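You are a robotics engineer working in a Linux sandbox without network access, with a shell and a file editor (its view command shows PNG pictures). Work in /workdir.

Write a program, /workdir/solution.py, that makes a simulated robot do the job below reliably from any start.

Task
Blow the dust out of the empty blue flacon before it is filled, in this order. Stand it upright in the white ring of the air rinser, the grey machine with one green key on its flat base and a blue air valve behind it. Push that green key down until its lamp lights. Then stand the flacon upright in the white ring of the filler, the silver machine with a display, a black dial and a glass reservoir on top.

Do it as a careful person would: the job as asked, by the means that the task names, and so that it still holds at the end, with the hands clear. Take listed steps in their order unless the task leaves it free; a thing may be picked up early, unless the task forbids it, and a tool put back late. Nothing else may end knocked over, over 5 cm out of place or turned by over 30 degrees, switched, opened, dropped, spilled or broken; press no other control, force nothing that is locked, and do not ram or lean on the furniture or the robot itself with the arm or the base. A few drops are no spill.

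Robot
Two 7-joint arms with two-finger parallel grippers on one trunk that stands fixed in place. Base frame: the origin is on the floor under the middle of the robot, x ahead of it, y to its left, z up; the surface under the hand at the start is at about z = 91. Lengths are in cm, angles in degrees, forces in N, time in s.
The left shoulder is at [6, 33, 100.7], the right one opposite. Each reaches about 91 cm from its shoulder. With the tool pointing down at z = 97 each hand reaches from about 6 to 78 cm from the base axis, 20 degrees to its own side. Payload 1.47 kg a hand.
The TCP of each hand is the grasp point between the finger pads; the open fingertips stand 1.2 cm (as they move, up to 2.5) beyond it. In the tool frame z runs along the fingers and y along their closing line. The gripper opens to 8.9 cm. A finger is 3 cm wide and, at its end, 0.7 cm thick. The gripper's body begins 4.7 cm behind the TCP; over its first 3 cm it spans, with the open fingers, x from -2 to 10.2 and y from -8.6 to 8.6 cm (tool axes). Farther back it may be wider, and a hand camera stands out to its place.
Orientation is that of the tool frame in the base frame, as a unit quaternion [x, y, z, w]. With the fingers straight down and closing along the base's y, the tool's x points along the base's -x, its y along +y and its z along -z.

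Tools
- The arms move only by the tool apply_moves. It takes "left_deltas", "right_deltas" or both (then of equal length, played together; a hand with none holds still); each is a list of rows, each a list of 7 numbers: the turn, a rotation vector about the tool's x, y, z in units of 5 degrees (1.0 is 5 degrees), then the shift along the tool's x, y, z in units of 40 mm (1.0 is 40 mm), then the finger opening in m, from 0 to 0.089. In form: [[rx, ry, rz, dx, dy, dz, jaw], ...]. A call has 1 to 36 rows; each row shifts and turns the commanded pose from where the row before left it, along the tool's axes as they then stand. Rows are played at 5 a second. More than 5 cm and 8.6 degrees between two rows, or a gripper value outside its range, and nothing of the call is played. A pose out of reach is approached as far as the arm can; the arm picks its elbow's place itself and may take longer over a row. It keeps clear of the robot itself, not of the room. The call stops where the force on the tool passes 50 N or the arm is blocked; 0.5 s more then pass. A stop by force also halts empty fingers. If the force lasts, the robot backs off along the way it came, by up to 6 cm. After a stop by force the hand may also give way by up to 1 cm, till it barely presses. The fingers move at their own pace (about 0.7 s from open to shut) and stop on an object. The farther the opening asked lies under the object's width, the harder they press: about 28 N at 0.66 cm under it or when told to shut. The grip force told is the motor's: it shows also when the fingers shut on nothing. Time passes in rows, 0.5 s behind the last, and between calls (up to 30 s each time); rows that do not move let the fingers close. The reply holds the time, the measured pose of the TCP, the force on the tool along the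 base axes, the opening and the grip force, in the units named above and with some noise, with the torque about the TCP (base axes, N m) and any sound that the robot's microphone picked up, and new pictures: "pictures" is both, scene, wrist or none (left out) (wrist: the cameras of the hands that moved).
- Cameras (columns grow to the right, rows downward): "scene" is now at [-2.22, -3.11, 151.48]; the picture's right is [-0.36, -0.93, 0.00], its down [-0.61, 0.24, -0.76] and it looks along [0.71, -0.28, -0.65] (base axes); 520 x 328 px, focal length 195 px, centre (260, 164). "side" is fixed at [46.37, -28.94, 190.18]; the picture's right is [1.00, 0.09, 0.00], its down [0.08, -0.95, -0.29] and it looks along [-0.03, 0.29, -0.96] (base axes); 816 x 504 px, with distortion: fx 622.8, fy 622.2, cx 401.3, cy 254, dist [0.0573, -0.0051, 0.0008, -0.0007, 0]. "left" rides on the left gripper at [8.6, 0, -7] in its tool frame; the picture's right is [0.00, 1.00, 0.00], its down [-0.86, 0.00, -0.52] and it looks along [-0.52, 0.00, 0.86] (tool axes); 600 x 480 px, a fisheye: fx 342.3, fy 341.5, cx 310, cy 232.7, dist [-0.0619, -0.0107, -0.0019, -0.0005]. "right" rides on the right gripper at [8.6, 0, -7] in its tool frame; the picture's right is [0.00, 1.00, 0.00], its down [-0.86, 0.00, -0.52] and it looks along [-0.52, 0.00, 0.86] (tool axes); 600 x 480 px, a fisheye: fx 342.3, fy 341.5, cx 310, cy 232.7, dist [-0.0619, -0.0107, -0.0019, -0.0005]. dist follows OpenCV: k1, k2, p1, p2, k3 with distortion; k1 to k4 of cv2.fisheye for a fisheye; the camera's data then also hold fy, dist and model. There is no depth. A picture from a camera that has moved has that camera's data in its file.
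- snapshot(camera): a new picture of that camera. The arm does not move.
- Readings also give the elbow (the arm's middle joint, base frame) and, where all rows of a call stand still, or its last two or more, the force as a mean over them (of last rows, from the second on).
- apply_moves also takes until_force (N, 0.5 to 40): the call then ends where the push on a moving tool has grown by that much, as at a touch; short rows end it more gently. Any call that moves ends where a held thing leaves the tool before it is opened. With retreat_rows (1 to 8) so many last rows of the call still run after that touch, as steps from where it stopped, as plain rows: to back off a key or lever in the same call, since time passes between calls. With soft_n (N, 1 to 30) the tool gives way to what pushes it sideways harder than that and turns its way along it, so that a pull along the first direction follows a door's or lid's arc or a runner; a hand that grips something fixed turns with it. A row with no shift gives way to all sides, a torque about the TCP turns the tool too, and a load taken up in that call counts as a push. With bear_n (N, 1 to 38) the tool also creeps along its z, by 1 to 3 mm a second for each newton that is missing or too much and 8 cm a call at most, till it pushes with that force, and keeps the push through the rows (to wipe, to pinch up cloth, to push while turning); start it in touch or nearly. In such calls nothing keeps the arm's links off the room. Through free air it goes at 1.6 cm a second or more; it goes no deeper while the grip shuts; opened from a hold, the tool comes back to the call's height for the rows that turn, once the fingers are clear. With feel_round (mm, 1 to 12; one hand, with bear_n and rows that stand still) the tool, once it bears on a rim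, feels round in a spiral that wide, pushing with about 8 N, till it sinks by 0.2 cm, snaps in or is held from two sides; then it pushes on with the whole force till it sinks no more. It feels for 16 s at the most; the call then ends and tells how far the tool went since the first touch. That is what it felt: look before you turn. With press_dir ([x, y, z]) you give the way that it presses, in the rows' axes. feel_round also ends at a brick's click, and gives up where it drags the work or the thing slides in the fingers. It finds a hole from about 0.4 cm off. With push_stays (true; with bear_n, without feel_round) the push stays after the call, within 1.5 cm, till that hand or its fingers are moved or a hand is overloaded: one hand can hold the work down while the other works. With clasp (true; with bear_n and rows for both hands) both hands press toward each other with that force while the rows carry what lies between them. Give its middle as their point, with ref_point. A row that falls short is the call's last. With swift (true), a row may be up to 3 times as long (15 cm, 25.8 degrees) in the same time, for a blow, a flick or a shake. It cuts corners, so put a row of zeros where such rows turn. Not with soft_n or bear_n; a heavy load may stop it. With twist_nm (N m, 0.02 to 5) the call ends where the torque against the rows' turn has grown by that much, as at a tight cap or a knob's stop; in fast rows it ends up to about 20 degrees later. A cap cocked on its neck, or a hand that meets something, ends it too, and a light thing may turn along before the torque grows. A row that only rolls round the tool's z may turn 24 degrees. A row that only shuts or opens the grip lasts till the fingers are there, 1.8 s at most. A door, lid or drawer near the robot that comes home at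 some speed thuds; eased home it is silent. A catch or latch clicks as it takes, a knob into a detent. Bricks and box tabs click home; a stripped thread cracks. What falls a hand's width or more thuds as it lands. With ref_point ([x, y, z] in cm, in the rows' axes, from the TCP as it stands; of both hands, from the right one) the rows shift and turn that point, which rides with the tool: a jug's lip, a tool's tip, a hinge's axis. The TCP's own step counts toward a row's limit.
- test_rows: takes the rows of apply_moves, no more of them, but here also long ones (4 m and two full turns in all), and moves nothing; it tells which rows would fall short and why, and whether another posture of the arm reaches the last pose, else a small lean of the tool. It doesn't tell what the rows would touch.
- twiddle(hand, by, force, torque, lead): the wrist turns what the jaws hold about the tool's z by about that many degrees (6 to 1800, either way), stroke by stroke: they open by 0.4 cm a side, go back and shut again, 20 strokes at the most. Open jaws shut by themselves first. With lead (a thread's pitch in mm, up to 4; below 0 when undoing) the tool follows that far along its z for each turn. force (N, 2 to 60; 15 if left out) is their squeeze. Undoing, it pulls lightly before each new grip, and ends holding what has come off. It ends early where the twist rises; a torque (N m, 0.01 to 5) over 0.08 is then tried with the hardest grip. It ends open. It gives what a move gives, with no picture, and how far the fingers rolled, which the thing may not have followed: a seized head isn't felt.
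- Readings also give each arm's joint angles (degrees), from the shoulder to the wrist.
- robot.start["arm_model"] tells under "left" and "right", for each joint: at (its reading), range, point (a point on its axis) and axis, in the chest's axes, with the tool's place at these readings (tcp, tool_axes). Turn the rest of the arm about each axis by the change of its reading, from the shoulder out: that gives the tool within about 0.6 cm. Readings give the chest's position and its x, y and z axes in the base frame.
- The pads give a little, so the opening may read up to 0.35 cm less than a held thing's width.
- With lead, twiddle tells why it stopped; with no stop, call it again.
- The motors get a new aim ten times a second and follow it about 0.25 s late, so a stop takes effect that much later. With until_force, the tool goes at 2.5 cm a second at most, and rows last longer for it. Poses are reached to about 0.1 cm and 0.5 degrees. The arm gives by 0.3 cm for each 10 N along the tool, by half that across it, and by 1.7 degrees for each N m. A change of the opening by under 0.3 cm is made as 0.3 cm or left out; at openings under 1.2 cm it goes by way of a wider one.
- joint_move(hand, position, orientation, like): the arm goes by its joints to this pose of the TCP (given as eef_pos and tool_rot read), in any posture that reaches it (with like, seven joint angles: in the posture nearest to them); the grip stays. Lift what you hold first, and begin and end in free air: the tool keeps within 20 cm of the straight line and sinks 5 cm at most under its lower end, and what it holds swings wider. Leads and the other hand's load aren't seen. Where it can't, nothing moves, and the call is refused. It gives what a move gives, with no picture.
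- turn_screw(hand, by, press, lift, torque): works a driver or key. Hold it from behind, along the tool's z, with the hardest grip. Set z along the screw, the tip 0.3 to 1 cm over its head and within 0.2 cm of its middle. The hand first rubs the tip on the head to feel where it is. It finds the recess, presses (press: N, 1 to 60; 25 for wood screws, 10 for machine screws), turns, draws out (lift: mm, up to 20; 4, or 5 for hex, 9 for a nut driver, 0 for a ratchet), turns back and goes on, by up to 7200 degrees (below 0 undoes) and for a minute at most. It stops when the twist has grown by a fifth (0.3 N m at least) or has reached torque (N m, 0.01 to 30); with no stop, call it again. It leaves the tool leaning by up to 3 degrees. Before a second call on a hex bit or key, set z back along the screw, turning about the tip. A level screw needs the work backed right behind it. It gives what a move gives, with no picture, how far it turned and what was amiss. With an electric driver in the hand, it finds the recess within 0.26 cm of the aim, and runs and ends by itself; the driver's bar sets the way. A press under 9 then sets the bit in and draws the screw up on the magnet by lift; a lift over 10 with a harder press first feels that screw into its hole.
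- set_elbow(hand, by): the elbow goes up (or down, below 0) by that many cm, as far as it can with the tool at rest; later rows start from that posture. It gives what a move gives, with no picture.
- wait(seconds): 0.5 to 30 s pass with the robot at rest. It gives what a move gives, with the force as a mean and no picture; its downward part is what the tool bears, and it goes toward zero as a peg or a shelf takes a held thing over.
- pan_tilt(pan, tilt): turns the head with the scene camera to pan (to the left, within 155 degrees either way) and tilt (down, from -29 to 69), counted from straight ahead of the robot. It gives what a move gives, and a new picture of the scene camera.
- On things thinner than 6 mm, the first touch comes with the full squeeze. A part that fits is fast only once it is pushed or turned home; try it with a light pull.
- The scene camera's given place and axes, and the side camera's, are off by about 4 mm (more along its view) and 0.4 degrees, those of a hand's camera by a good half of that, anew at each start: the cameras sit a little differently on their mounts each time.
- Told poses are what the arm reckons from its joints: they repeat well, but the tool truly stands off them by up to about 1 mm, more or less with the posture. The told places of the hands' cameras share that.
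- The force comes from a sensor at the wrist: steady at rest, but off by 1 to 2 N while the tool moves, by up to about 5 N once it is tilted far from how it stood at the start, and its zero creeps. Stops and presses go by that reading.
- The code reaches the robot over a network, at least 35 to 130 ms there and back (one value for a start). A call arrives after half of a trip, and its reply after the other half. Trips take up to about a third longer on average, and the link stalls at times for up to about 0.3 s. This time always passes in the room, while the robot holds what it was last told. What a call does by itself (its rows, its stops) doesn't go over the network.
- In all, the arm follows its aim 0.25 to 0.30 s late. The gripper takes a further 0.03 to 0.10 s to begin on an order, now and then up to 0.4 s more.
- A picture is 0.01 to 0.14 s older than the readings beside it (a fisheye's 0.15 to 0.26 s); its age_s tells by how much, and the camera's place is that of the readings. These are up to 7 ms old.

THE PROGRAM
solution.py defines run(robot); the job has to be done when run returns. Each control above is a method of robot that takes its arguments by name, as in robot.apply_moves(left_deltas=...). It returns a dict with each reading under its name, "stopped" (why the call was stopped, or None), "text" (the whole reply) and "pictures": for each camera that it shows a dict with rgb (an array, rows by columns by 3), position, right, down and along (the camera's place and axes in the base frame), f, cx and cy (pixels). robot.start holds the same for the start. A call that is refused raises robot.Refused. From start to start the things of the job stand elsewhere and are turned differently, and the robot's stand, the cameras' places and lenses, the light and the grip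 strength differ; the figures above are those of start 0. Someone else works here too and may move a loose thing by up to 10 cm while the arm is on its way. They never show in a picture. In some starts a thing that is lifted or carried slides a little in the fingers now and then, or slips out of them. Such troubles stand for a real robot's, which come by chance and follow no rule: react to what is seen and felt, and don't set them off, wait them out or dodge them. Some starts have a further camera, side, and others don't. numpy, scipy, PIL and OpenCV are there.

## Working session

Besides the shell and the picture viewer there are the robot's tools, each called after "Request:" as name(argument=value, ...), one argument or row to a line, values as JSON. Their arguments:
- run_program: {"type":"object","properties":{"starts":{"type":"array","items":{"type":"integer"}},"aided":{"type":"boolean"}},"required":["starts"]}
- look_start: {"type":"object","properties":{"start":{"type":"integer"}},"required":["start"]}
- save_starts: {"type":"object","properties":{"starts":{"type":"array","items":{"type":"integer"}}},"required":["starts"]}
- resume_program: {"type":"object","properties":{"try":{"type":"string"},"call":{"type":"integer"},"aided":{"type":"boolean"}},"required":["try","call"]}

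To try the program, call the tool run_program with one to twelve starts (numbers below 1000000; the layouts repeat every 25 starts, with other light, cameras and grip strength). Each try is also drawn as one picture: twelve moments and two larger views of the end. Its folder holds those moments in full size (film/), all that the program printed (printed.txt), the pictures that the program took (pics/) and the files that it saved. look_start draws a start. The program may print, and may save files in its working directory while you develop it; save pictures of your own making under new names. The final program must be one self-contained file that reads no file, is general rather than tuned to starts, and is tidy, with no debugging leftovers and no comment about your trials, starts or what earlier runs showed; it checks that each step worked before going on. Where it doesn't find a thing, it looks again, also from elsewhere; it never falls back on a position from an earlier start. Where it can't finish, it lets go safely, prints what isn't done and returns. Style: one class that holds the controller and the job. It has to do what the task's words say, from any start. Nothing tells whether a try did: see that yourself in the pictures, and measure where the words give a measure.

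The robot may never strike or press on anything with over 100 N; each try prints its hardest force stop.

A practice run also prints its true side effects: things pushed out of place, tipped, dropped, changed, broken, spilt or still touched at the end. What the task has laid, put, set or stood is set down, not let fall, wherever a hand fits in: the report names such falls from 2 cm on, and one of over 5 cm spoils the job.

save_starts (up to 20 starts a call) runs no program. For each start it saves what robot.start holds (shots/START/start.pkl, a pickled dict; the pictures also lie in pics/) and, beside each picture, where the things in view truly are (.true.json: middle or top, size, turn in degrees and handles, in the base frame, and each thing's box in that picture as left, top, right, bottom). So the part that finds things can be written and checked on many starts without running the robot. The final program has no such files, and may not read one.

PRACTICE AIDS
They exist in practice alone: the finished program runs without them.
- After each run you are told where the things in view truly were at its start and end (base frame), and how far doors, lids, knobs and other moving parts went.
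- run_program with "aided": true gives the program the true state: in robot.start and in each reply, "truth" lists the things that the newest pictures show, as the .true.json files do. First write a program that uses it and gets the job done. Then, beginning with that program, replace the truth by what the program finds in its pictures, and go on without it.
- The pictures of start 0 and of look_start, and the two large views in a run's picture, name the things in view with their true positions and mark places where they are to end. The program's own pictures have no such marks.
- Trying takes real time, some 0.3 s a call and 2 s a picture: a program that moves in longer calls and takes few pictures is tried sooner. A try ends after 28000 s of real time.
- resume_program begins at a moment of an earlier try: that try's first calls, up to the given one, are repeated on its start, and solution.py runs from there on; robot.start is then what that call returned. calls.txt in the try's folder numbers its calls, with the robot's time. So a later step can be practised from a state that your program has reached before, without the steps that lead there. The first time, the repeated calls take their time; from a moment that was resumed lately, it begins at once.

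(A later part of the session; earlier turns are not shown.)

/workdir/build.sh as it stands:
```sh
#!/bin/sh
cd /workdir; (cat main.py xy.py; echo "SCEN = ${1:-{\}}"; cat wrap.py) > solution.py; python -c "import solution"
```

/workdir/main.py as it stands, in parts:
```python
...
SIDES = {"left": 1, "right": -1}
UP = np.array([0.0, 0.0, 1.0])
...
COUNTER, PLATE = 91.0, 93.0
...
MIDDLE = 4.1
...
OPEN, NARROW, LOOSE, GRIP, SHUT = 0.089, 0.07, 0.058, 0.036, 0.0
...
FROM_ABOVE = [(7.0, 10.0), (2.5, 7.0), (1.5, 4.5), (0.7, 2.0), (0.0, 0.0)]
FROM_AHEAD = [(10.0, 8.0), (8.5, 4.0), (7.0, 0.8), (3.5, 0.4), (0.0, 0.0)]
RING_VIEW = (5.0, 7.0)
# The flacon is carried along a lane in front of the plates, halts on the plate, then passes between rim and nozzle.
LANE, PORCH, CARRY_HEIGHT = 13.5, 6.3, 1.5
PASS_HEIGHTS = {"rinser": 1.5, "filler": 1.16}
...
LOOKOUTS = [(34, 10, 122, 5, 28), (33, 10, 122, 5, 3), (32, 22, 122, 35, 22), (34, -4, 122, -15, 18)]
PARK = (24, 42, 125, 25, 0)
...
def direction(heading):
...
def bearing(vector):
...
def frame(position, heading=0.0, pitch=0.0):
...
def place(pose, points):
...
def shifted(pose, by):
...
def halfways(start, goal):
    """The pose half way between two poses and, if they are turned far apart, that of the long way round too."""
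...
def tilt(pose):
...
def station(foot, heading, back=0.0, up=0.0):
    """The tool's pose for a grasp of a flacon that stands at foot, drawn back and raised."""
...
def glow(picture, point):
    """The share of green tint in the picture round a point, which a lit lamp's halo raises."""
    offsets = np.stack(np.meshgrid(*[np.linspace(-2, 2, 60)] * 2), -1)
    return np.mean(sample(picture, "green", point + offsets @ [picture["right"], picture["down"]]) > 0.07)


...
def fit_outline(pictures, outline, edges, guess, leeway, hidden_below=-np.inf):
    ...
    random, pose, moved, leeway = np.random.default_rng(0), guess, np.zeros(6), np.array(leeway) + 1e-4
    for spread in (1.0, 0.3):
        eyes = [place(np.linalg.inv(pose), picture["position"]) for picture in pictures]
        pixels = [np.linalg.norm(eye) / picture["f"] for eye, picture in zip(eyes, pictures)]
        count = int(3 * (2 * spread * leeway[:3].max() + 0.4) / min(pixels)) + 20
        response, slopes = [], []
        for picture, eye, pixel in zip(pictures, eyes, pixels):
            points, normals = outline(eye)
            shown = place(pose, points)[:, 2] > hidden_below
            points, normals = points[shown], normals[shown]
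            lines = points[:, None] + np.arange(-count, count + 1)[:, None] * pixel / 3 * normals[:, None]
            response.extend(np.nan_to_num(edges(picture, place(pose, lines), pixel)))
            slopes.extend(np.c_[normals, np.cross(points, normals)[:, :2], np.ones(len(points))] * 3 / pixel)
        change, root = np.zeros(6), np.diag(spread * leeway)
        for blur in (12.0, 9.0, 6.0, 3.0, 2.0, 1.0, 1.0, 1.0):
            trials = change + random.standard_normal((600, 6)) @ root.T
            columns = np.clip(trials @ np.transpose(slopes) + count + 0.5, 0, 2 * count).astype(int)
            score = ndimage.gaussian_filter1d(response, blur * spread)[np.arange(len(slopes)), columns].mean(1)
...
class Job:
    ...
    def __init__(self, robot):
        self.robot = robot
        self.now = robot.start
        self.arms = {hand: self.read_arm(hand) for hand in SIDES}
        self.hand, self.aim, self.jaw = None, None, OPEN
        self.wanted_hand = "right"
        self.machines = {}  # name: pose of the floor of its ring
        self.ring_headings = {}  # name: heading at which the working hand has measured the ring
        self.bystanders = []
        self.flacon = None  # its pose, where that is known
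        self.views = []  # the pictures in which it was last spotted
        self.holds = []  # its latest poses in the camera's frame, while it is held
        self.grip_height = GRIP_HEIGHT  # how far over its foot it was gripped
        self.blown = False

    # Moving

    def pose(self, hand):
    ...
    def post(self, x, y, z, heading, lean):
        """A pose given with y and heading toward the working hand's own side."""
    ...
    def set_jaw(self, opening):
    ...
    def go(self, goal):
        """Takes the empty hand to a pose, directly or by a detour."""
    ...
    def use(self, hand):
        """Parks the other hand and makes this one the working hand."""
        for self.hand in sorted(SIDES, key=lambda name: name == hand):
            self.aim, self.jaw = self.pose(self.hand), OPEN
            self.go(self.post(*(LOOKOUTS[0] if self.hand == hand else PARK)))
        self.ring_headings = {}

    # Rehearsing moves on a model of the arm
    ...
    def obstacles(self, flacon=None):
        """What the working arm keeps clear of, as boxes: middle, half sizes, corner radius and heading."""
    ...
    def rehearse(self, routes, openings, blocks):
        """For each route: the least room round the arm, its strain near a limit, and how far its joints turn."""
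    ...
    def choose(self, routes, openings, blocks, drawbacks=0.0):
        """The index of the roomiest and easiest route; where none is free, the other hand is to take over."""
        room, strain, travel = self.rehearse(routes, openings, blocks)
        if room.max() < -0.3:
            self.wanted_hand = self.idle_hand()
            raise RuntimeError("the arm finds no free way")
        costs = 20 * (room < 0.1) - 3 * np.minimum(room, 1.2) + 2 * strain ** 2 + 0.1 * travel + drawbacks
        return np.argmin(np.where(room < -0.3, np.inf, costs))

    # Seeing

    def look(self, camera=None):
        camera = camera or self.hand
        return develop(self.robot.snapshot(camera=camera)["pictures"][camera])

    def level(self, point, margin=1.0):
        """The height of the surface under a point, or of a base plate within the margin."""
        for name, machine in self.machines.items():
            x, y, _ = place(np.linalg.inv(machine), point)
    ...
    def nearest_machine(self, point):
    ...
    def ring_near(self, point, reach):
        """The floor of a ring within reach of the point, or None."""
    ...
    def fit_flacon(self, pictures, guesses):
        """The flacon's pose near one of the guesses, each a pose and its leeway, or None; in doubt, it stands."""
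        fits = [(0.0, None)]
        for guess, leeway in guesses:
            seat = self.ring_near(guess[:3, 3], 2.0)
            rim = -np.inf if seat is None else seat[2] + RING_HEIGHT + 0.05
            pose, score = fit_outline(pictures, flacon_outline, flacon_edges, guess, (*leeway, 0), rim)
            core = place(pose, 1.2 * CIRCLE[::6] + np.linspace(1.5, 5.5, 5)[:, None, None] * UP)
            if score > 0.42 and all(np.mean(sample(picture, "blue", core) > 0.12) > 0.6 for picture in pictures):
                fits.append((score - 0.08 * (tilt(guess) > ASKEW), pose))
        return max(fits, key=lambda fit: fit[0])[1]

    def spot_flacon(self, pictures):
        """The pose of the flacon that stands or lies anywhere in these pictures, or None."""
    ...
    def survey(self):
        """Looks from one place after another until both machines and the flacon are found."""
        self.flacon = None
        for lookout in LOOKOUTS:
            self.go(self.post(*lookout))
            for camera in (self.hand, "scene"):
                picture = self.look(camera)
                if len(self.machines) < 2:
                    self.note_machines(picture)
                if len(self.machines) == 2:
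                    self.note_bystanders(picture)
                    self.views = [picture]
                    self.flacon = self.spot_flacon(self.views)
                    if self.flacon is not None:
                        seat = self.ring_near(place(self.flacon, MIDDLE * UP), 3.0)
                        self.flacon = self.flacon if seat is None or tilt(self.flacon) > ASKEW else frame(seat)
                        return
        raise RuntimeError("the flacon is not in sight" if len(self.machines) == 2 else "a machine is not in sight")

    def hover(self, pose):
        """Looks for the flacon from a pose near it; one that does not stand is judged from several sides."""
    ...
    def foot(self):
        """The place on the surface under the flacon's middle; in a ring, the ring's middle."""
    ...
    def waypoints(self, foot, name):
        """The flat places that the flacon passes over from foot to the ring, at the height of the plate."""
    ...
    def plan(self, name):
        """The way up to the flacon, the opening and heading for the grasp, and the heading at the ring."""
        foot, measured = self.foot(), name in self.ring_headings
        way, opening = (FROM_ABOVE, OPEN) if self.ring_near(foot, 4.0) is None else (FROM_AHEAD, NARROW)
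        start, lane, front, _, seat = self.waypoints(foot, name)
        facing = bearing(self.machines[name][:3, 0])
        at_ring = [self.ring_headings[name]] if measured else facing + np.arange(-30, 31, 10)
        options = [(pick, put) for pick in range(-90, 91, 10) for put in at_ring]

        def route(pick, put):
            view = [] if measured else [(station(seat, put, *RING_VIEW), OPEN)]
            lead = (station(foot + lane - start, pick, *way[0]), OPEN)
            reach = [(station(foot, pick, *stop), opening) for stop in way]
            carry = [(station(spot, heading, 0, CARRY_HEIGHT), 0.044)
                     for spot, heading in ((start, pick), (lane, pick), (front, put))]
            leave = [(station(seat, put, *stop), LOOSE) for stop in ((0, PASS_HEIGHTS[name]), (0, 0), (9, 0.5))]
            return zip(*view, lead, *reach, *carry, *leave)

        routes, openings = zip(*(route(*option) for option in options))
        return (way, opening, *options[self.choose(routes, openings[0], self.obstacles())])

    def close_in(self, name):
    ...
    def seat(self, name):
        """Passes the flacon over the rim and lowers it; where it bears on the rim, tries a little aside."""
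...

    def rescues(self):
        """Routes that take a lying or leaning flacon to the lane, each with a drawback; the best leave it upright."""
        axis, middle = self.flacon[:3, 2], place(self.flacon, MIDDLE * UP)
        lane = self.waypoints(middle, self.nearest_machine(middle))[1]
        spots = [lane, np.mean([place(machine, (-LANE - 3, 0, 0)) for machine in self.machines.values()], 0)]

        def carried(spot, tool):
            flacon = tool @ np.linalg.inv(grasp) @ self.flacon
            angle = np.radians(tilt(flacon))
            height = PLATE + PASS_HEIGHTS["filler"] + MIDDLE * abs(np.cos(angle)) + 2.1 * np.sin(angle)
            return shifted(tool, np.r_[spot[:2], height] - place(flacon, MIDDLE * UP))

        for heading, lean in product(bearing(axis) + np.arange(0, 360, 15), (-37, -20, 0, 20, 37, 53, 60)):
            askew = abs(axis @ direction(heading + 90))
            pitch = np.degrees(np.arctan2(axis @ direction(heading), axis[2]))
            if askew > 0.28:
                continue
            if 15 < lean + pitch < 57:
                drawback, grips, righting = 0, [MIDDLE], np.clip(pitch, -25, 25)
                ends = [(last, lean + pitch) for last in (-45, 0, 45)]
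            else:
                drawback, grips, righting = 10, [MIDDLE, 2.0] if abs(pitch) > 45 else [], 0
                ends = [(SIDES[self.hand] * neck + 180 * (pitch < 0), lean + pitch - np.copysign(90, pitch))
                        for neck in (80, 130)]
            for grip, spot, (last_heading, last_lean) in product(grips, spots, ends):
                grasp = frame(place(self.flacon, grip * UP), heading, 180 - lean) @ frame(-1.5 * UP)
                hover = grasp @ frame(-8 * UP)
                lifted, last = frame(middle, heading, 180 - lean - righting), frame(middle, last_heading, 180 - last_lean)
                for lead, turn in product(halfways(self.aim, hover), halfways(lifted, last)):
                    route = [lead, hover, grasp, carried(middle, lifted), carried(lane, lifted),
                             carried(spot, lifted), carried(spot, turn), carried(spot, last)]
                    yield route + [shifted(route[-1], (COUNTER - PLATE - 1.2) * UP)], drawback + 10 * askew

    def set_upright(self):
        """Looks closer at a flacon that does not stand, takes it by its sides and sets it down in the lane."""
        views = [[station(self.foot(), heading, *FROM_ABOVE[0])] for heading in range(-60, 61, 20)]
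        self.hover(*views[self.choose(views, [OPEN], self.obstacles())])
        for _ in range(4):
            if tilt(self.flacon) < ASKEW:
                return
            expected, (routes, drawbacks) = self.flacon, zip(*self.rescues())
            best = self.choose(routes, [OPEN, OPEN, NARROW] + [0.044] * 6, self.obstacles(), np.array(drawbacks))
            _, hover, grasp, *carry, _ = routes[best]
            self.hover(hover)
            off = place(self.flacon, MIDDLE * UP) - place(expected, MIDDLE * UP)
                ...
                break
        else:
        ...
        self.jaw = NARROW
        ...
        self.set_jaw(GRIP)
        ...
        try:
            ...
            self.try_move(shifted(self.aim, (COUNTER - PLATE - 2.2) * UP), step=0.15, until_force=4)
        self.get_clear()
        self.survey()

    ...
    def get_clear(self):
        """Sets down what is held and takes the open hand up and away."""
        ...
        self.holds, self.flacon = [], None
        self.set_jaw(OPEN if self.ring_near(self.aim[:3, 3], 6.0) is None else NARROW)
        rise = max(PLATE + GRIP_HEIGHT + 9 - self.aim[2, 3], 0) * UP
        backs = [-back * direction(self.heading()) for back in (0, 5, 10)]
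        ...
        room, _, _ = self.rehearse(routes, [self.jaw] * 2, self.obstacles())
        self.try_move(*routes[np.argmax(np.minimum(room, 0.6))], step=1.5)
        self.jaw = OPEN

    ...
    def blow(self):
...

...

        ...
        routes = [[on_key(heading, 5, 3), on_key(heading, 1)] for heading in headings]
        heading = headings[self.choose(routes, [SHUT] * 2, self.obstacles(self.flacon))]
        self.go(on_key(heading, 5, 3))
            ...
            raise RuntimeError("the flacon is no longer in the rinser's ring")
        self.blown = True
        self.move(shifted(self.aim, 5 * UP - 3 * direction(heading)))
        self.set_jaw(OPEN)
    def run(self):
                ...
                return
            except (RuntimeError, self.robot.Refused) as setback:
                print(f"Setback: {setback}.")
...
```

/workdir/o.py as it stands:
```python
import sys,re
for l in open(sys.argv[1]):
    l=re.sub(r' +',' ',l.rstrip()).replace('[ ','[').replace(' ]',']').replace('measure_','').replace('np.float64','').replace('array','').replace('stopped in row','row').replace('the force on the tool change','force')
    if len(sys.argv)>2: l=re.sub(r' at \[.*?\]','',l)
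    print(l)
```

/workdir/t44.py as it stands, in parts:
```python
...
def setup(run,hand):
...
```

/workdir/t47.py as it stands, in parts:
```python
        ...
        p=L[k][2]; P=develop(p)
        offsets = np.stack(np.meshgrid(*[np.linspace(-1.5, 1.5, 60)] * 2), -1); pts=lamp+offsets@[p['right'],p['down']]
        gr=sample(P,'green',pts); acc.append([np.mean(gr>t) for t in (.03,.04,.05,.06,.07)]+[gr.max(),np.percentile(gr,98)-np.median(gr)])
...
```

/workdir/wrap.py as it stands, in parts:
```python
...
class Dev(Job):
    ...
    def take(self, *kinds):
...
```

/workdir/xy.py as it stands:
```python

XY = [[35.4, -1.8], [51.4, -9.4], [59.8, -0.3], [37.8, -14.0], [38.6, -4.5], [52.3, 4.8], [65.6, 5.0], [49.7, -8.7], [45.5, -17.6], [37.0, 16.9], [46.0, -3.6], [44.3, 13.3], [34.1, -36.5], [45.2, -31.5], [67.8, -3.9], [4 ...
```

```bash
cd /workdir && cp main.py main_v6.py && python - <<'E'
s=open('main.py').read()
def rep(a,b,n=1):
    global s
    assert s.count(a)==n,(a,s.count(a))
    s=s.replace(a,b)
rep("np.linspace(-2, 2, 60)","np.linspace(-1.5, 1.5, 60)")
rep('''[picture["right"], picture["down"]]) > 0.07)''','''[picture["right"], picture["down"]]) > 0.06)''')
rep('''"blue", core) > 0.12) > 0.6 for''','''"blue", core) > 0.12) > 0.35 for''')
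rep('''        """Parks the other hand and makes this one the working hand."""
''','''        """Parks the other hand and makes this one the working hand."""
        self.ring_headings = {}
''')
rep('''            self.go(self.post(*(LOOKOUTS[0] if self.hand == hand else PARK)))
        self.ring_headings = {}
''','''            self.go(self.post(*(LOOKOUTS[0] if self.hand == hand else PARK)))
''')
rep('''        self.blown = False

''','''        self.blown = False
        self.setbacks = []  # the hand's heading at each setback of the present step

''')
rep('''        for lookout in LOOKOUTS:
''','''        for lookout in np.roll(LOOKOUTS, -(len(self.setbacks) // 2), axis=0):
''')
rep('''                    self.views = [picture]
                    self.flacon = self.spot_flacon(self.views)
''','''                    self.views = [picture] if camera == self.hand else []
                    self.flacon = self.spot_flacon([picture])
''')
rep('''    # Seeing
''','''    def reluctance(self, headings):
        """The drawback of each heading for having led to setbacks."""
        return np.array([0.5 * sum(direction(heading) @ direction(tried) > 0.97 for tried in self.setbacks)
                         for heading in headings])

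    # Seeing
''')
rep('''        return (way, opening, *options[self.choose(routes, openings[0], self.obstacles())])
''','''        best = self.choose(routes, openings[0], self.obstacles(), self.reluctance(pick for pick, _ in options))
        return (way, opening, *options[best])
''')
rep('''        views = [[station(self.foot(), heading, *FROM_ABOVE[0])] for heading in range(-60, 61, 20)]
        self.hover(*views[self.choose(views, [OPEN], self.obstacles())])
''','''        headings = range(-60, 61, 20)
        looks = [[station(self.foot(), heading, *FROM_ABOVE[0])] for heading in headings]
        self.hover(*looks[self.choose(looks, [OPEN], self.obstacles(), self.reluctance(headings))])
''')
rep('''self.choose(routes, [SHUT] * 2, self.obstacles(self.flacon))]''','''self.choose(routes, [SHUT] * 2, self.obstacles(self.flacon), self.reluctance(headings))]''')
rep('''        self.blown = True
''','''        self.blown, self.setbacks = True, []
''')
rep('''                self.get_clear()
        print("Not''','''                self.setbacks.append(self.heading())
                self.get_clear()
        print("Not''')
open('main.py','w').write(s)
E
./build.sh "{15:[('rinser',.7,0),('filler',4.5,0)], 9:[('rinser',9.8,0),('filler',3.5,0)], 5:[('rinser',1.2,0),('filler',5,0)], 7:[('tip',45,2.5),('filler',1.2,0)]}"
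```

```text
(no output)
```

Request:
run_program(
  starts=[15,9,5,7],
  aided=true,
)

```text
start 15: the program ran to its end; ended at 305 s after 168 calls; force stops 0; side effects: none; picture: runs/016_start15/film.png
truly, at the start (base frame, cm): flacon middle [43.0, -15.9, 94.9], turned 53.0 degrees; air rinser nest top [57.0, 28.0, 93.0], turned -90.0 degrees; blow key of the air rinser middle [51.5, 21.4, 93.4], slid to -0.0 (shut 0.0, open 0.3); filler nest top [57.0, -13.0, 93.0], turned -90.0 degrees; dose dial of the flacon filler middle [52.9, -22.8, 97.2], turned to 0.0 degrees (shut 0.0, open 120.0); power switch of the flacon filler middle [56.6, -31.0, 105.9], turned to -0.0 degrees (shut 0.0, open 50.0); fill key of the flacon filler middle [53.6, -30.5, 95.8], slid to -0.0 (shut 0.0, open 0.3)
truly, at the end (base frame, cm): flacon middle [57.1, -13.0, 96.9], turned 49.0 degrees; air rinser nest top [57.0, 28.0, 93.0], turned -90.0 degrees; blow key of the air rinser middle [51.5, 21.4, 93.4], slid to -0.0 (shut 0.0, open 0.3); filler nest top [57.0, -13.0, 93.0], turned -90.0 degrees; dose dial of the flacon filler middle [52.9, -22.8, 97.2], turned to 0.0 degrees (shut 0.0, open 120.0); power switch of the flacon filler middle [56.6, -31.0, 105.9], turned to -0.0 degrees (shut 0.0, open 50.0); polishing cloth middle [37.7, 44.3, 91.1], its own corners [[46.0, 35.4, 91.1], [46.5, 52.1, 91.2], [29.8, 52.8, 91.1], [29.3, 36.1, 91.2]], 100% lying open; fill key of the flacon filler middle [53.6, -30.5, 95.8], slid to -0.0 (shut 0.0, open 0.3)
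truly, parts that move: blow key of the air rinser slides from 0 (shut) to 3 (open) mm: -0 at the start, -0 to 2.6 on the way, -0 at the end; dose dial of the flacon filler turns from 0 (shut) to 120 (open) degrees: 0 at the start, 0 to 0 on the way, 0 at the end; power switch of the flacon filler turns from 0 (shut) to 50 (open) degrees: -0 at the start, -0 to -0 on the way, -0 at the end; fill key of the flacon filler slides from 0 (shut) to 3 (open) mm: -0 at the start, -0 to -0 on the way, -0 at the end; air valve of the air rinser turns from 0 (shut) to 90 (open) degrees: 90 at the start, 90 to 90 on the way, 90 at the end; top left bottling bench drawer slides from 0 (shut) to 475 (open) mm: 0 at the start, 0 to 0 on the way, 0 at the end; second left bottling bench drawer slides from 0 (shut) to 475 (open) mm: 0 at the start, 0 to 0 on the way, 0 at the end; pump switch of the vacuum tester turns from 0 (shut) to 50 (open) degrees: -0 at the start, -0 to -0 on the way, -0 at the end
Setback: injected.
Setback: injected.
Done: the flacon is blown out and stands in the filler's ring.
time
305.4

start 9: the program ran to its end; ended at 146 s after 106 calls; force stops 0; side effects: none; picture: runs/016_start9/film.png
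truly, at the start (base frame, cm): flacon middle [37.0, 16.9, 94.9], turned 62.0 degrees; air rinser nest top [57.0, 18.0, 93.0], turned -90.0 degrees; blow key of the air rinser middle [51.5, 11.4, 93.4], slid to -0.0 (shut 0.0, open 0.3); filler nest top [57.0, -23.0, 93.0], turned -90.0 degrees; polishing cloth middle [37.7, 34.3, 91.1], its own corners [[46.0, 25.4, 91.1], [46.5, 42.1, 91.2], [29.8, 42.8, 91.1], [29.3, 26.1, 91.2]], 100% lying open; air valve of the air rinser middle [70.8, 18.0, 113.5], turned to 90.0 degrees (shut 0.0, open 90.0)
truly, at the end (base frame, cm): flacon middle [51.8, -22.6, 97.3], turned 2.0 degrees; air rinser nest top [57.0, 18.0, 93.0], turned -90.0 degrees; blow key of the air rinser middle [51.5, 11.4, 93.4], slid to -0.0 (shut 0.0, open 0.3); filler nest top [57.0, -23.0, 93.0], turned -90.0 degrees; dose dial of the flacon filler middle [52.9, -32.8, 97.2], turned to 0.0 degrees (shut 0.0, open 120.0); power switch of the flacon filler middle [56.6, -41.0, 105.9], turned to -0.0 degrees (shut 0.0, open 50.0); fill key of the flacon filler middle [53.6, -40.5, 95.8], slid to -0.0 (shut 0.0, open 0.3); polishing cloth middle [37.7, 34.3, 91.1], its own corners [[46.0, 25.4, 91.1], [46.5, 42.1, 91.2], [29.8, 42.8, 91.1], [29.3, 26.1, 91.2]], 100% lying open; spray head middle [45.2, -54.0, 99.4], turned 90.0 degrees; flacon middle [45.2, -54.0, 94.9], turned 90.0 degrees; air valve of the air rinser middle [70.8, 18.0, 113.5], turned to 90.0 degrees (shut 0.0, open 90.0); top left bottling bench drawer middle [52.7, 13.6, 78.7], slid to 0.0 (shut 0.0, open 47.5)
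truly, parts that move: blow key of the air rinser slides from 0 (shut) to 3 (open) mm: -0 at the start, -0 to 3 on the way, -0 at the end; air valve of the air rinser turns from 0 (shut) to 90 (open) degrees: 90 at the start, 90 to 90 on the way, 90 at the end; dose dial of the flacon filler turns from 0 (shut) to 120 (open) degrees: 0 at the start, 0 to 0 on the way, 0 at the end; power switch of the flacon filler turns from 0 (shut) to 50 (open) degrees: -0 at the start, -0 to -0 on the way, -0 at the end; fill key of the flacon filler slides from 0 (shut) to 3 (open) mm: -0 at the start, -0 to -0 on the way, -0 at the end; top left bottling bench drawer slides from 0 (shut) to 475 (open) mm: 0 at the start, 0 to 0 on the way, 0 at the end; second left bottling bench drawer slides from 0 (shut) to 475 (open) mm: 0 at the start, 0 to 0 on the way, 0 at the end
Setback: injected.
Setback: injected.
Traceback (most recent call last):
time
146.2

start 5: the program ran to its end; ended at 1019 s after 330 calls; force stops 1, the hardest at 50 N; side effects: flacon tipped; picture: runs/016_start5/film.png
truly, at the start (base frame, cm): flacon middle [52.3, 4.8, 94.9], turned 64.0 degrees; air rinser nest top [77.0, 18.0, 93.0], turned -90.0 degrees; blow key of the air rinser middle [71.5, 11.4, 93.4], slid to -0.0 (shut 0.0, open 0.3); filler nest top [77.0, -23.0, 93.0], turned -90.0 degrees
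truly, at the end (base frame, cm): flacon middle [63.4, 17.4, 93.1], turned 173.0 degrees; air rinser nest top [77.0, 18.0, 93.0], turned -90.0 degrees; blow key of the air rinser middle [71.5, 11.4, 93.4], slid to -0.0 (shut 0.0, open 0.3); filler nest top [77.0, -23.0, 93.0], turned -90.0 degrees; polishing cloth middle [57.7, 34.2, 91.1], its own corners [[66.0, 25.4, 91.1], [66.6, 42.1, 91.2], [49.9, 42.8, 91.1], [49.3, 26.1, 91.2]], 100% lying open; top left bottling bench drawer middle [72.7, 13.6, 78.7], slid to 0.0 (shut 0.0, open 47.5); air valve of the air rinser middle [90.8, 18.0, 113.5], turned to 90.0 degrees (shut 0.0, open 90.0); spray head middle [58.0, -47.8, 99.4], turned 90.0 degrees
truly, parts that move: blow key of the air rinser slides from 0 (shut) to 3 (open) mm: -0 at the start, -0 to -0 on the way, -0 at the end; air valve of the air rinser turns from 0 (shut) to 90 (open) degrees: 90 at the start, 90 to 90 on the way, 90 at the end; top left bottling bench drawer slides from 0 (shut) to 475 (open) mm: 0 at the start, 0 to 0 on the way, 0 at the end; second left bottling bench drawer slides from 0 (shut) to 475 (open) mm: 0 at the start, 0 to 0 on the way, 0 at the end; dose dial of the flacon filler turns from 0 (shut) to 120 (open) degrees: 0 at the start, 0 to 0 on the way, 0 at the end
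Setback: injected.
Setback: the arm finds no free way.
Setback: the arm finds no free way.
Setback: the arm finds no free way.
Setback: the arm finds no free way.
Setback: the arm finds no free way.
Setback: the flacon does not stand where it is expected.
Setback: the arm finds no free way.
Setback: the arm finds no free way.
Setback: the arm finds no free way.
Setback: the arm finds no free way.
Setback: the arm finds no free way.
Setback: the arm finds no free way.
Setback: the arm finds no free way.
Not done: the flacon does not stand in the filler's ring and is not blown out.
time
1018.5

start 7: the program ran to its end; ended at 399 s after 176 calls; force stops 0; side effects: none; picture: runs/016_start7/film.png
truly, at the start (base frame, cm): flacon middle [49.7, -8.7, 94.9], turned -158.0 degrees; air rinser nest top [67.0, 8.0, 93.0], turned -90.0 degrees; blow key of the air rinser middle [61.5, 1.4, 93.4], slid to -0.0 (shut 0.0, open 0.3); filler nest top [67.0, -33.0, 93.0], turned -90.0 degrees; polishing cloth middle [47.7, 24.3, 91.1], its own corners [[56.0, 15.4, 91.1], [56.5, 32.1, 91.2], [39.8, 32.8, 91.1], [39.3, 16.1, 91.2]], 100% lying open
truly, at the end (base frame, cm): flacon middle [66.9, -33.0, 96.9], turned 127.0 degrees; air rinser nest top [67.0, 8.0, 93.0], turned -90.0 degrees; blow key of the air rinser middle [61.5, 1.4, 93.4], slid to -0.0 (shut 0.0, open 0.3); filler nest top [67.0, -33.0, 93.0], turned -90.0 degrees
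truly, parts that move: blow key of the air rinser slides from 0 (shut) to 3 (open) mm: -0 at the start, -0 to 3 on the way, -0 at the end; dose dial of the flacon filler turns from 0 (shut) to 120 (open) degrees: 0 at the start, 0 to 0 on the way, 0 at the end; top left bottling bench drawer slides from 0 (shut) to 475 (open) mm: 0 at the start, 0 to 0 on the way, 0 at the end; air valve of the air rinser turns from 0 (shut) to 90 (open) degrees: 90 at the start, 90 to 90 on the way, 90 at the end; fill key of the flacon filler slides from 0 (shut) to 3 (open) mm: -0 at the start, -0 to -0 on the way, -0 at the end; power switch of the flacon filler turns from 0 (shut) to 50 (open) degrees: -0 at the start, -0 to -0 on the way, -0 at the end; second left bottling bench drawer slides from 0 (shut) to 475 (open) mm: 0 at the start, 0 to 0 on the way, 0 at the end
Setback: injected.
Setback: the arm finds no free way.
Setback: the arm finds no free way.
Setback: a move was stopped (stopped in row 7 (right hand): the held thing left the tool; the commanded pose i
Setback: the carry was stopped (stopped in row 7 (right hand): the held thing left the tool; the commanded pos
Setback: injected.
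Done: the flacon is blown out and stands in the filler's ring.
time
399.1
```

```bash
cd /workdir && python o.py runs/016_start9/out.txt | tail -32; echo; python o.py runs/016_start5/out.txt | sed -n '17,90p'
```

```text
 self.set_upright()
 ~~~~~~~~~~~~~~~~^^
 File "solution.py", line 817, in set_upright
 self.hover(*looks[self.choose(looks, [OPEN], self.obstacles(), self.reluctance(headings))])
 ~~~~~~~~~~^^^^^^^^^^^^^^^^^^^^^^^^^^^^^^^^^^^^^^^^^^^^^^^^^^^^^^^^^^^^^^^^^^^^^^^^^^^^^^^^^
 File "solution.py", line 592, in hover
 self.flacon = self.spot_flacon(self.views)
 ~~~~~~~~~~~~~~~~^^^^^^^^^^^^
 File "solution.py", line 550, in spot_flacon
 return self.fit_flacon(pictures, [(guess, (0.7, 0.7, 0.35, 0.06, 0.06)) for guess in standing]
 ~~~~~~~~~~~~~~~^^^^^^^^^^^^^^^^^^^^^^^^^^^^^^^^^^^^^^^^^^^^^^^^^^^^^^^^^^^^^^^^^^^^^^^^
 + [(guess, (0.6, 0.6, 0.7, 0.15, 0.15)) for guess in fallen])
 ^^^^^^^^^^^^^^^^^^^^^^^^^^^^^^^^^^^^^^^^^^^^^^^^^^^^^^^^^^^^^
 File "solution.py", line 1006, in fit_flacon
 SCORES.clear(); r = Job.fit_flacon(self, picture, guesses); t = true_flacon(self.truth)
 ~~~~~~~~~~~~~~^^^^^^^^^^^^^^^^^^^^^^^^
 File "solution.py", line 530, in fit_flacon
 pose, score = fit_outline(pictures, flacon_outline, flacon_edges, guess, (*leeway, 0), rim)
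 ~~~~~~~~~~~^^^^^^^^^^^^^^^^^^^^^^^^^^^^^^^^^^^^^^^^^^^^^^^^^^^^^^^^^^^^^^^^^^
 File "solution.py", line 951, in fit_outline
 r = _fit(*a, **k); SCORES.append(r[1]); return r
 File "solution.py", line 272, in fit_outline
 response.extend(np.nan_to_num(edges(picture, place(pose, lines), pixel)))
 ~~~~~^^^^^^^^^^^^^^^^^^^^^^^^^^^^^^^^^^^^
 File "solution.py", line 241, in flacon_edges
 slope = np.abs(ndimage.gaussian_filter1d(sample(picture, "light", lines), 1.5, order=1))
 ~~~~~~^^^^^^^^^^^^^^^^^^^^^^^^^
 File "solution.py", line 161, in sample
 return cv2.remap(picture[layer], np.float32(columns), np.float32(rows), cv2.INTER_LINEAR, borderValue=np.nan)
 ~~~~~~~~~^^^^^^^^^^^^^^^^^^^^^^^^^^^^^^^^^^^^^^^^^^^^^^^^^^^^^^^^^^^^^^^^^^^^^^^^^^^^^^^^^^^^^^^^^^^^^
cv2.error: OpenCV(4.12.0) /io/opencv/modules/imgproc/src/imgwarp.cpp:1703: error: (-215:Assertion failed) !_map1.empty() in function 'remap'


 12 46.9 survey q0.73 op8.89 at [78.72 18.74 93.83] rel [42. 32.65 -28.2] ax TILT 89 to 21 err [3.6 1.96 -2.11] tilt 75
 set_upright #4/7 room 0.9 strain 1.0 travel 2.5
 go #5/6 room 1.3 strain 1.0 travel 3.5
 13 53.5 hover q0.53 op8.89 at [77.67 18.38 94.73] rel [2.96 -0.13 -13.38] ax TILT 91 to 19 err [2.98 0.14 -1.32] tilt 75
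 no way set_upright -5.0
Setback: the arm finds no free way.
 stop row 3 (right hand): the force on the tool passed [-0.2, 2.0, 0.7] []
 go #4/6 room 1.8 strain 0.4 travel 5.2
 14 77.9 survey q0.58 op8.89 at [77.83 17.43 92.49] rel [45.31 3.55 -29.53] ax TILT 8 to 128 err [-1.15 -0.54 0.35] tilt 75
 plan #67/133 room 1.1 strain 0.0 travel 8.6
ring rinser left 11 q0.62 (([76.57, 17.97, 93.34]), (0.6)) [-0.43 0.05 0.34]
 plan #9/19 room 0.8 strain 0.0 travel 6.2
 16 85.5 hover q0.62 op8.89 at [74.97 17.23 94.99] rel [9.65 -0.69 -10.9] ax TILT 74 to 19 err [-0.1 -0.03 0.09] tilt 75
 set_upright #3/7 room 1.8 strain 0.0 travel 0.5
 17 88.0 hover q0.62 op8.89 at [74.98 17.26 95.09] rel [4.56 -1.24 -12.83] ax TILT 74 to 19 err [-0.07 -0.01 0.13] tilt 75
 set_upright #40/568 room 0.5 strain 0.0 travel 4.2 (19, 53) (80, 37)
 18 98.6 hover q0.65 op8.89 at [74.92 17.27 95.17] rel [5.74 0.02 -6.1] ax TILT 75 to 19 err [-0.11 0.03 0.19] tilt 75
 stop row 21 (left hand): forced [0.5, 0.0, 0.7] []
 go #4/6 room 9.9 strain 0.6 travel 3.4
 19 134.5 survey q0.56 op8.89 at [64.41 16.54 92.11] rel [31.85 3.58 -29.9] ax TILT 51 to 145 err [-0.87 -0.15 1.49] tilt 92
 set_upright #6/7 room 11.1 strain 0.0 travel 1.6
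 20 138.8 hover q0.50 op8.89 at [62.07 14.48 93.4] rel [4.93 -2.22 -12.56] ax TILT 90 to 76 err [-0.09 -0.3 0.29] tilt 92
 set_upright #36/504 room -0.3 strain 0.0 travel 1.3 (76, 37) (80, 37)
 21 147.3 hover q0.58 op8.89 at [62.13 14.42 93.48] rel [3.68 -0.15 -7.42] ax TILT 91 to 79 err [-0.23 -0.11 0.32] tilt 92
 stop row 22 (left hand): forced [0.3, -0.1, 0.1] []
 go #4/6 room 9.8 strain 0.5 travel 3.3
 22 175.1 survey q0.57 op8.86 at [64.49 16.68 92.16] rel [32.04 3.97 -29.86] ax TILT 50 to 148 err [-0.98 -0.33 1.55] tilt 92
 set_upright #6/7 room 11.1 strain 0.0 travel 1.5
 23 179.3 hover q0.50 op8.89 at [62.26 14.6 93.39] rel [5.19 -2.36 -12.56] ax TILT 90 to 79 err [-0.19 -0.22 0.28] tilt 92
 set_upright #36/504 room -0.3 strain 0.2 travel 1.4 (79, 37) (80, 37)
 24 187.6 hover q0.57 op8.86 at [62.37 14.63 93.37] rel [3.75 -0.2 -7.58] ax TILT 90 to 81 err [-0.2 -0.11 0.24] tilt 92
 stop row 22 (left hand): forced [0.3, 0.0, 0.5] []
 go #4/6 room 9.6 strain 0.5 travel 3.4
 25 215.6 survey q0.56 op8.89 at [64.78 16.76 91.88] rel [32.34 3.92 -30.11] ax TILT 51 to 145 err [-0.7 -0.14 1.25] tilt 92
 set_upright #5/7 room 11.3 strain 0.0 travel 1.5
 26 219.5 hover q0.48 op8.89 at [62.72 14.88 93.] rel [6.25 -3.25 -12.99] ax TILT 90 to 78 err [0.38 -0.32 -0.1] tilt 92
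 no way set_upright -0.659054160118103
Setback: the arm finds no free way.
 27 237.9 survey q0.58 op8.89 at [62.49 19.66 92.96] rel [26.72 32.09 -29.08] ax TILT 74 to -112 err [-1.67 -2.68 0.94] tilt 92
 set_upright #3/7 room 11.4 strain 0.0 travel 1.9
 28 242.0 hover q0.50 op8.89 at [62.38 14.72 92.85] rel [9.56 -1.34 -13.29] ax TILT 90 to 83 err [-0.15 -0.11 -0.26] tilt 92
 no way set_upright -0.5318746566772461
Setback: the arm finds no free way.
 29 264.9 survey q0.62 op8.89 at [63.86 14.89 92.55] rel [21.92 -24.16 -29.47] ax TILT 89 to 84 err [1.08 -0.67 -0.49] tilt 92
 set_upright #6/7 room 9.4 strain 0.0 travel 1.6
 30 269.1 hover q0.57 op8.89 at [62.25 14.55 93.52] rel [3.31 -0.43 -12.54] ax TILT 92 to 81 err [-0.33 -0.04 0.28] tilt 92
 set_upright #36/504 room -0.3 strain 0.3 travel 1.4 (81, 37) (80, 39)
 31 278.2 hover q0.59 op8.89 at [62.37 14.67 93.4] rel [3.92 -0.08 -7.64] ax TILT 91 to 81 err [-0.18 -0.03 0.23] tilt 92
 stop row 24 (left hand): forced [0.5, -0.2, 0.3] []
 go #4/6 room 9.8 strain 0.5 travel 3.6
 32 306.2 survey q0.64 op8.89 at [63.66 14.7 92.68] rel [21.8 -23.98 -29.36] ax TILT 86 to 86 err [0.88 -0.51 -0.18] tilt 92
 set_upright #2/7 room 10.9 strain 0.0 travel 2.1
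 33 309.9 hover q0.59 op8.89 at [62.89 14.69 93.15] rel [8.61 -4.09 -12.88] ax TILT 97 to 73 err [1.08 0.28 -0.41] tilt 92
 no way set_upright -1.0356292724609375
Setback: the arm finds no free way.
 34 324.5 survey q0.27 op8.89 None err [62.9, 18.5, 93.1] tilt 92
 35 324.5 survey q0.63 op8.89 at [62.91 15.78 93.55] rel [3.69 48.7 -28.41] ax TILT 51 to 147 err [-1.44 -2.34 2.93] tilt 92
 set_upright #3/7 room 11.2 strain 0.0 travel 1.8
 36 328.9 hover q0.57 op8.89 at [62.64 15.89 92.92] rel [10.59 -1.59 -13.01] ax TILT 103 to 56 err [1.84 0.56 -1.03] tilt 92
 no way set_upright -0.9636745452880859
Setback: the arm finds no free way.
 37 353.6 survey q0.60 op8.89 at [62.93 15.54 93.] rel [22.72 26.25 -29.05] ax TILT 47 to 151 err [-1.96 -2.16 2.57] tilt 92
 set_upright #6/7 room 11.2 strain 0.0 travel 1.6
 38 358.0 hover q0.60 op8.89 at [62.17 14.38 93.45] rel [6.69 -2.9 -12.51] ax TILT 92 to 81 err [-0.29 -0.04 0.24] tilt 92
 set_upright #36/504 room -0.3 strain 0.3 travel 1.5 (81, 37) (80, 39)
 39 364.2 hover q0.63 op8.89 at [62.25 14.51 93.39] rel [3.67 0.02 -7.61] ax TILT 91 to 80 err [-0.14 -0.02 0.21] tilt 92
 stop row 24 (left hand): forced [0.2, -0.3, 0.5] []
 go #4/6 room 9.8 strain 0.5 travel 3.4
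 40 393.2 survey q0.59 op8.89 at [58.61 13.62 97.21] rel [19.2 23.37 -24.86] ax TILT 111 to 60 err [-1.86 -2.19 2.7] tilt 92
 set_upright #6/7 room 11.2 strain 0.0 travel 1.6
 41 397.6 hover q0.58 op8.89 at [62.2 14.27 93.42] rel [6.68 -2.78 -12.6] ax TILT 92 to 81 err [-0.24 -0.14 0.22] tilt 92
 set_upright #36/504 room -0.3 strain 0.3 travel 1.6 (81, 37) (80, 39)
 42 406.7 hover q0.63 op8.89 at [62.13 14.13 93.62] rel [3.54 0.05 -7.3] ax TILT 92 to 80 err [-0.42 -0.06 0.39] tilt 92
 stop row 22 (left hand): forced [0.4, 0.1, 0.5] []
```

```bash
cd /workdir && python - <<'E'
s=open('main.py').read()
def rep(a,b,n=1):
    global s
    assert s.count(a)==n,(a,s.count(a))
    s=s.replace(a,b)
rep('''            shown = place(pose, points)[:, 2] > hidden_below
''','''            heights = place(pose, points)[:, 2]
            shown = heights >= min(hidden_below, np.median(heights))
''')
rep('''            rim = -np.inf if seat is None else seat[2]''','''            rim = -np.inf if seat is None or tilt(guess) > 30 else seat[2]''')
rep('''        self.set_jaw(OPEN if self.ring_near(self.aim[:3, 3], 6.0) is None else NARROW)
''','''        self.set_jaw(OPEN if self.ring_near(self.aim[:3, 3], 6.0) is None else max(self.jaw, NARROW))
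''')
rep('''np.minimum(room, 0.6))], step=1.5)''','''np.minimum(room, 0.6))], step=1.5, until_force=10)''')
rep('''RING_VIEW = (5.0, 7.0)
''','''RING_VIEW, FALLEN_VIEW = (5.0, 7.0), (10.0, 10.0)
''')
rep("station(self.foot(), heading, *FROM_ABOVE[0])] for","station(self.foot(), heading, *FALLEN_VIEW)] for")
open('main.py','w').write(s)
E
cat > t48.py <<'E'
from t44 import *
def one(a):
    run,back=a; out=f'{run[-2:]} {back}'
    for hand in ('right','left'):
        j=setup(run,hand); spot=np.mean([place(m,(-back,0,.2)) for m in j.machines.values()],0); out+=f'\n   {hand[0]} {spot[:2]}'
        j.go=None
        for phi in (0,45,90,130,160,180,-160,-130,-90,-45):
            j.flacon=frame(spot,phi,90)@frame(-MIDDLE*UP)
            R=[(r,d) for r,d in j.rescues() if d<5]
            routes,d=zip(*R); room,strain,travel=j.rehearse(routes,[OPEN, OPEN, NARROW] + [0.044] * 6,j.obstacles())
            b=np.argmin(20*(room<.1)+100*(room<-.3)-3*np.minimum(room,1.2)+2*strain**2+.1*travel+np.array(d))
            out+=f' {phi}:'+('%.1f'%strain[b] if room[b]>.1 else '---')
    return out
if __name__=='__main__':
    with Pool(2) as p:
        for l in p.imap(one,[(r,b) for r in ('014_start30','014_start27','014_start32','014_start26','016_start15') for b in (16.5,21)]): print(l)
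E
OMP_NUM_THREADS=1 python t48.py
```

```text
30 16.5
   r [60.5 -2.5] 0:--- 45:--- 90:--- 130:0.0 160:0.0 180:0.0 -160:0.0 -130:0.0 -90:0.0 -45:0.7
   l [60.5 -2.5] 0:--- 45:0.9 90:0.0 130:0.0 160:0.0 180:0.0 -160:0.0 -130:0.0 -90:--- -45:---
30 21
   r [56.  -2.5] 0:--- 45:--- 90:1.0 130:0.0 160:0.0 180:0.0 -160:0.0 -130:0.0 -90:0.0 -45:0.9
   l [56.  -2.5] 0:--- 45:1.1 90:0.0 130:0.0 160:0.0 180:0.0 -160:0.0 -130:0.0 -90:--- -45:---
27 16.5
   r [55.5  2.5] 0:--- 45:--- 90:--- 130:0.0 160:0.0 180:0.0 -160:0.0 -130:0.0 -90:0.0 -45:1.0
   l [55.5  2.5] 0:--- 45:0.8 90:0.0 130:0.0 160:0.0 180:0.0 -160:0.0 -130:0.0 -90:1.0 -45:---
27 21
   r [51.   2.5] 0:--- 45:--- 90:--- 130:0.0 160:0.0 180:0.0 -160:0.0 -130:0.0 -90:0.0 -45:0.1
   l [51.   2.5] 0:--- 45:0.0 90:0.0 130:0.0 160:0.0 180:0.0 -160:0.0 -130:0.0 -90:0.4 -45:---
32 16.5
   r [ 50.5 -12.5] 0:1.1 45:--- 90:0.1 130:0.1 160:0.1 180:0.2 -160:0.5 -130:0.2 -90:0.0 -45:0.0
   l [ 50.5 -12.5] 0:--- 45:0.8 90:0.0 130:0.0 160:0.0 180:0.0 -160:0.0 -130:0.5 -90:--- -45:---
32 21
   r [ 46.  -12.5] 0:1.0 45:--- 90:0.1 130:0.1 160:0.0 180:0.5 -160:0.8 -130:0.6 -90:0.0 -45:0.0
   l [ 46.  -12.5] 0:--- 45:0.0 90:0.0 130:0.0 160:0.0 180:0.0 -160:0.0 -130:1.1 -90:--- -45:---
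26 16.5
   r [40.5 -7.5] 0:0.5 45:--- 90:0.0 130:0.0 160:0.0 180:0.5 -160:0.9 -130:0.9 -90:0.0 -45:0.0
   l [40.5 -7.5] 0:0.6 45:0.0 90:0.0 130:0.1 160:0.0 180:0.0 -160:0.0 -130:0.0 -90:1.1 -45:---
26 21
   r [36.  -7.5] 0:0.4 45:--- 90:0.0 130:0.0 160:0.2 180:0.7 -160:1.1 -130:1.2 -90:0.5 -45:0.0
   l [36.  -7.5] 0:0.7 45:0.0 90:0.0 130:0.4 160:0.0 180:0.0 -160:0.0 -130:0.0 -90:0.8 -45:---
15 16.5
   r [40.5  7.5] 0:0.5 45:--- 90:1.1 130:0.0 160:0.0 180:0.0 -160:0.0 -130:0.1 -90:0.0 -45:0.0
   l [40.5  7.5] 0:0.5 45:0.0 90:0.0 130:0.9 160:0.9 180:0.5 -160:0.0 -130:0.0 -90:0.0 -45:---
15 21
   r [36.   7.5] 0:0.6 45:--- 90:0.8 130:0.0 160:0.0 180:0.0 -160:0.0 -130:0.3 -90:0.0 -45:0.0
   l [36.   7.5] 0:0.4 45:0.0 90:0.5 130:1.2 160:1.1 180:0.7 -160:0.2 -130:0.0 -90:0.0 -45:---
```

```bash
cd /workdir && python - <<'E'
s=open('main.py').read()
def rep(a,b,n=1):
    global s
    assert s.count(a)==n,(a,s.count(a))
    s=s.replace(a,b)
old=s[s.index("    def rescues(self):"):s.index("    def set_upright(self):")]
rep(old,'''    def rescues(self):
        """Routes for a lying or leaning flacon, each with a drawback.

        The best stand it in the lane; the others lay it between the machines, where it is easier to take.
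        """
        axis, middle = self.flacon[:3, 2], place(self.flacon, MIDDLE * UP)
        lane = self.waypoints(middle, self.nearest_machine(middle))[1]
        between = np.mean([place(machine, (-LANE - 3, 0, 0)) for machine in self.machines.values()], 0)

        def carried(spot, tool):
            flacon = tool @ np.linalg.inv(grasp) @ self.flacon
            angle = np.radians(tilt(flacon))
            height = PLATE + PASS_HEIGHTS["filler"] + MIDDLE * abs(np.cos(angle)) + 2.1 * np.sin(angle)
            return shifted(tool, np.r_[spot[:2], height] - place(flacon, MIDDLE * UP))

        for heading, lean in product(bearing(axis) + np.arange(0, 360, 15), (-37, -20, 0, 20, 37, 53, 60)):
            askew = abs(axis @ direction(heading + 90))
            pitch = np.degrees(np.arctan2(axis @ direction(heading), axis[2]))
            if askew > 0.28:
                continue
            if 15 < lean + pitch < 57:
                drawback, grips, spots, righting = 0, [MIDDLE], [lane, between], np.clip(pitch, -25, 25)
                ends = [(last, lean + pitch) for last in (-45, 0, 45)]
            else:
                drawback, grips, spots, righting = 10, [MIDDLE, 2.0] if abs(pitch) > 45 else [], [between], 0
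                ends = [(SIDES[self.hand] * neck + 180 * (pitch < 0), lean + pitch - np.copysign(90, pitch))
                        for neck in (85, 130)]
            for grip, spot, (last_heading, last_lean) in product(grips, spots, ends):
                grasp = frame(place(self.flacon, grip * UP), heading, 180 - lean) @ frame(-1.5 * UP)
                hover = grasp @ frame(-8 * UP)
                lifted = frame(middle, heading, 180 - lean - righting)
                last = frame(middle, last_heading, 180 - last_lean)
                for lead, turn in product(halfways(self.aim, hover), halfways(lifted, last)):
                    route = [lead, hover, grasp, carried(middle, lifted), carried(lane, lifted),
                             carried(spot, lifted), carried(spot, turn), carried(spot, last)]
                    yield route + [shifted(route[-1], (COUNTER - PLATE - 1.2) * UP)], drawback + 10 * askew

''')
rep("except (RuntimeError, self.robot.Refused) as setback:","except (RuntimeError, ValueError, self.robot.Refused) as setback:")
open('main.py','w').write(s)
E
./build.sh "{9:[('rinser',9.8,0),('filler',3.5,0)], 5:[('rinser',1.2,0),('filler',5,0)], 2:[('rinser',4.8,0),('filler',1.6,0)], 23:[('rinser',10.5,0),('filler',1.0,0)]}"; python o.py runs/016_start7/out.txt 1 | head -60 | grep -v -E "standing|hold"
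```

```text
scenario 7 [('tip', 45, 2.5), ('filler', 1.2, 0)]
INJECT ('tip', 45, 2.5)
 0 6.8 survey q0.83 op8.87 rel [15.49 2.36 -30.88] ax [1.7 0.2] err [0.09 -0.31 0.16] tilt 0
 go #4/6 room 5.8 strain 0.5 travel 2.6
Setback: injected.
 go #4/6 room 11.2 strain 0.9 travel 2.7
 1 24.9 survey q0.74 op8.87 rel [16.2 4.06 -27.9] ax TILT 98 to 41 err [-0.24 -0.47 0.48] tilt 92
 set_upright #2/7 room 11.7 strain 0.0 travel 1.3
 2 28.0 hover q0.69 op8.87 rel [6.63 -3.41 -12.55] ax TILT 92 to 43 err [0.19 -0.36 0.17] tilt 92
 set_upright #462/820 room 1.0 strain 0.0 travel 5.0 (-137, 0) (100, -2)
 3 43.5 hover q0.53 op8.87 rel [2.08 -0.26 -9.22] ax TILT 91 to 47 err [0.35 -0.15 0.36] tilt 92
 stop row 21 (right hand): force [-0.2, 0.4, 1.1] []
 no way go -5.0
Setback: the arm finds no free way.
 go #1/12 room 10.9 strain 0.0 travel 4.5
 4 90.2 survey q0.79 op8.87 rel [15.66 -21.42 -29.08] ax TILT 91 to -80 err [0.19 -0.56 -0.26] tilt 92
 set_upright #3/7 room 12.4 strain 0.0 travel 2.0
 5 93.7 hover q0.78 op8.87 rel [7.13 4.28 -12.62] ax TILT 92 to -79 err [-0.05 -0.29 0.06] tilt 92
 set_upright #412/816 room 1.0 strain 0.7 travel 5.4 (101, 0) (-100, -2)
 6 109.3 hover q0.61 op8.87 rel [1.92 -0.25 -9.51] ax TILT 92 to -80 err [-0.32 -0.16 -0.07] tilt 92
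 stop row 27 (left hand): forced [-0.2, -0.2, 0.0] []
 no way go -5.0
Setback: the arm finds no free way.
 go #9/12 room 9.3 strain 0.7 travel 6.2
 7 160.8 survey q0.79 op8.87 rel [17.57 -5.88 -27.98] ax TILT 106 to 68 err [0.55 -0.32 -0.21] tilt 92
 set_upright #0/7 room 11.3 strain 0.0 travel 1.6
 8 165.1 hover q0.69 op8.87 rel [10.98 -3.2 -12.43] ax TILT 96 to 76 err [0.43 -0.15 0.03] tilt 92
 set_upright #592/1008 room 1.0 strain 0.0 travel 4.4 (-104, 0) (100, -6)
 9 181.5 hover q0.63 op8.87 rel [3.93 0. -9.16] ax TILT 92 to 79 err [0.27 -0.1 0.25] tilt 92
 stop row 7 (right hand): the held thing left the tool; [-0.5, 0.1, -0.3] []
 stop row 14 (right hand): force [-0.6, 0.4, 0.2] []
Setback: a move was stopped (row 7 (right hand): the held thing left the tool; the commanded pose is now the measured one).
 10 203.2 survey q0.69 op8.87 rel [11.44 14.72 -28.39] ax TILT 99 to 68 err [0.25 0.17 -0.14] tilt 92
 set_upright #1/7 room 11.5 strain 0.0 travel 1.1
 11 206.7 hover q0.69 op8.87 rel [9.61 -4.35 -12.41] ax TILT 93 to 72 err [0.04 -0.34 0.25] tilt 92
 set_upright #163/848 room 0.9 strain 0.3 travel 9.5 (87, -37) (-45, 56)
 go #5/12 room 3.0 strain 0.0 travel 4.8
 12 226.1 hover q0.55 op8.87 rel [-9.54 0.54 -7.53] ax TILT 93 to 74 err [-0.14 -0.17 0.09] tilt 92
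 stop row 26 (right hand): force [-1.4, 0.9, 0.2] []
 13 266.8 survey q0.81 op8.87 rel [10.65 17.72 -30.75] ax [1.6 1.] err [0.08 -0.34 0.22] tilt 0
 plan #37/133 room 0.9 strain 0.0 travel 5.0
ring rinser right -9 q0.65 (([66.74, 7.75, 93.43]), (0.8)) [-0.22 -0.29 0.43]
 plan #5/19 room 0.7 strain 0.0 travel 3.2
 15 274.7 hover q0.68 op8.87 rel [7.93 -0.08 -14.53] ax [-1.2 0.3] err [-0.31 -0.33 0.41] tilt 0
 stop row 7 (right hand): the held thing left the tool; [-1.0, 0.7, 0.3] []
Setback: the carry was stopped (row 7 (right hand): the held thing left the tool; the commanded pose is now the measured one).
 22 293.5 survey q0.80 op8.84 rel [9.93 17.42 -30.8] ax [0.9 1.1] err [-0.18 -0.48 0.16] tilt 0
 plan #3/19 room 0.7 strain 0.0 travel 3.8
 23 297.3 hover q0.70 op8.87 rel [7.78 0.22 -14.51] ax [-1.6 0.3] err [-0.42 -0.23 0.45] tilt 0
```

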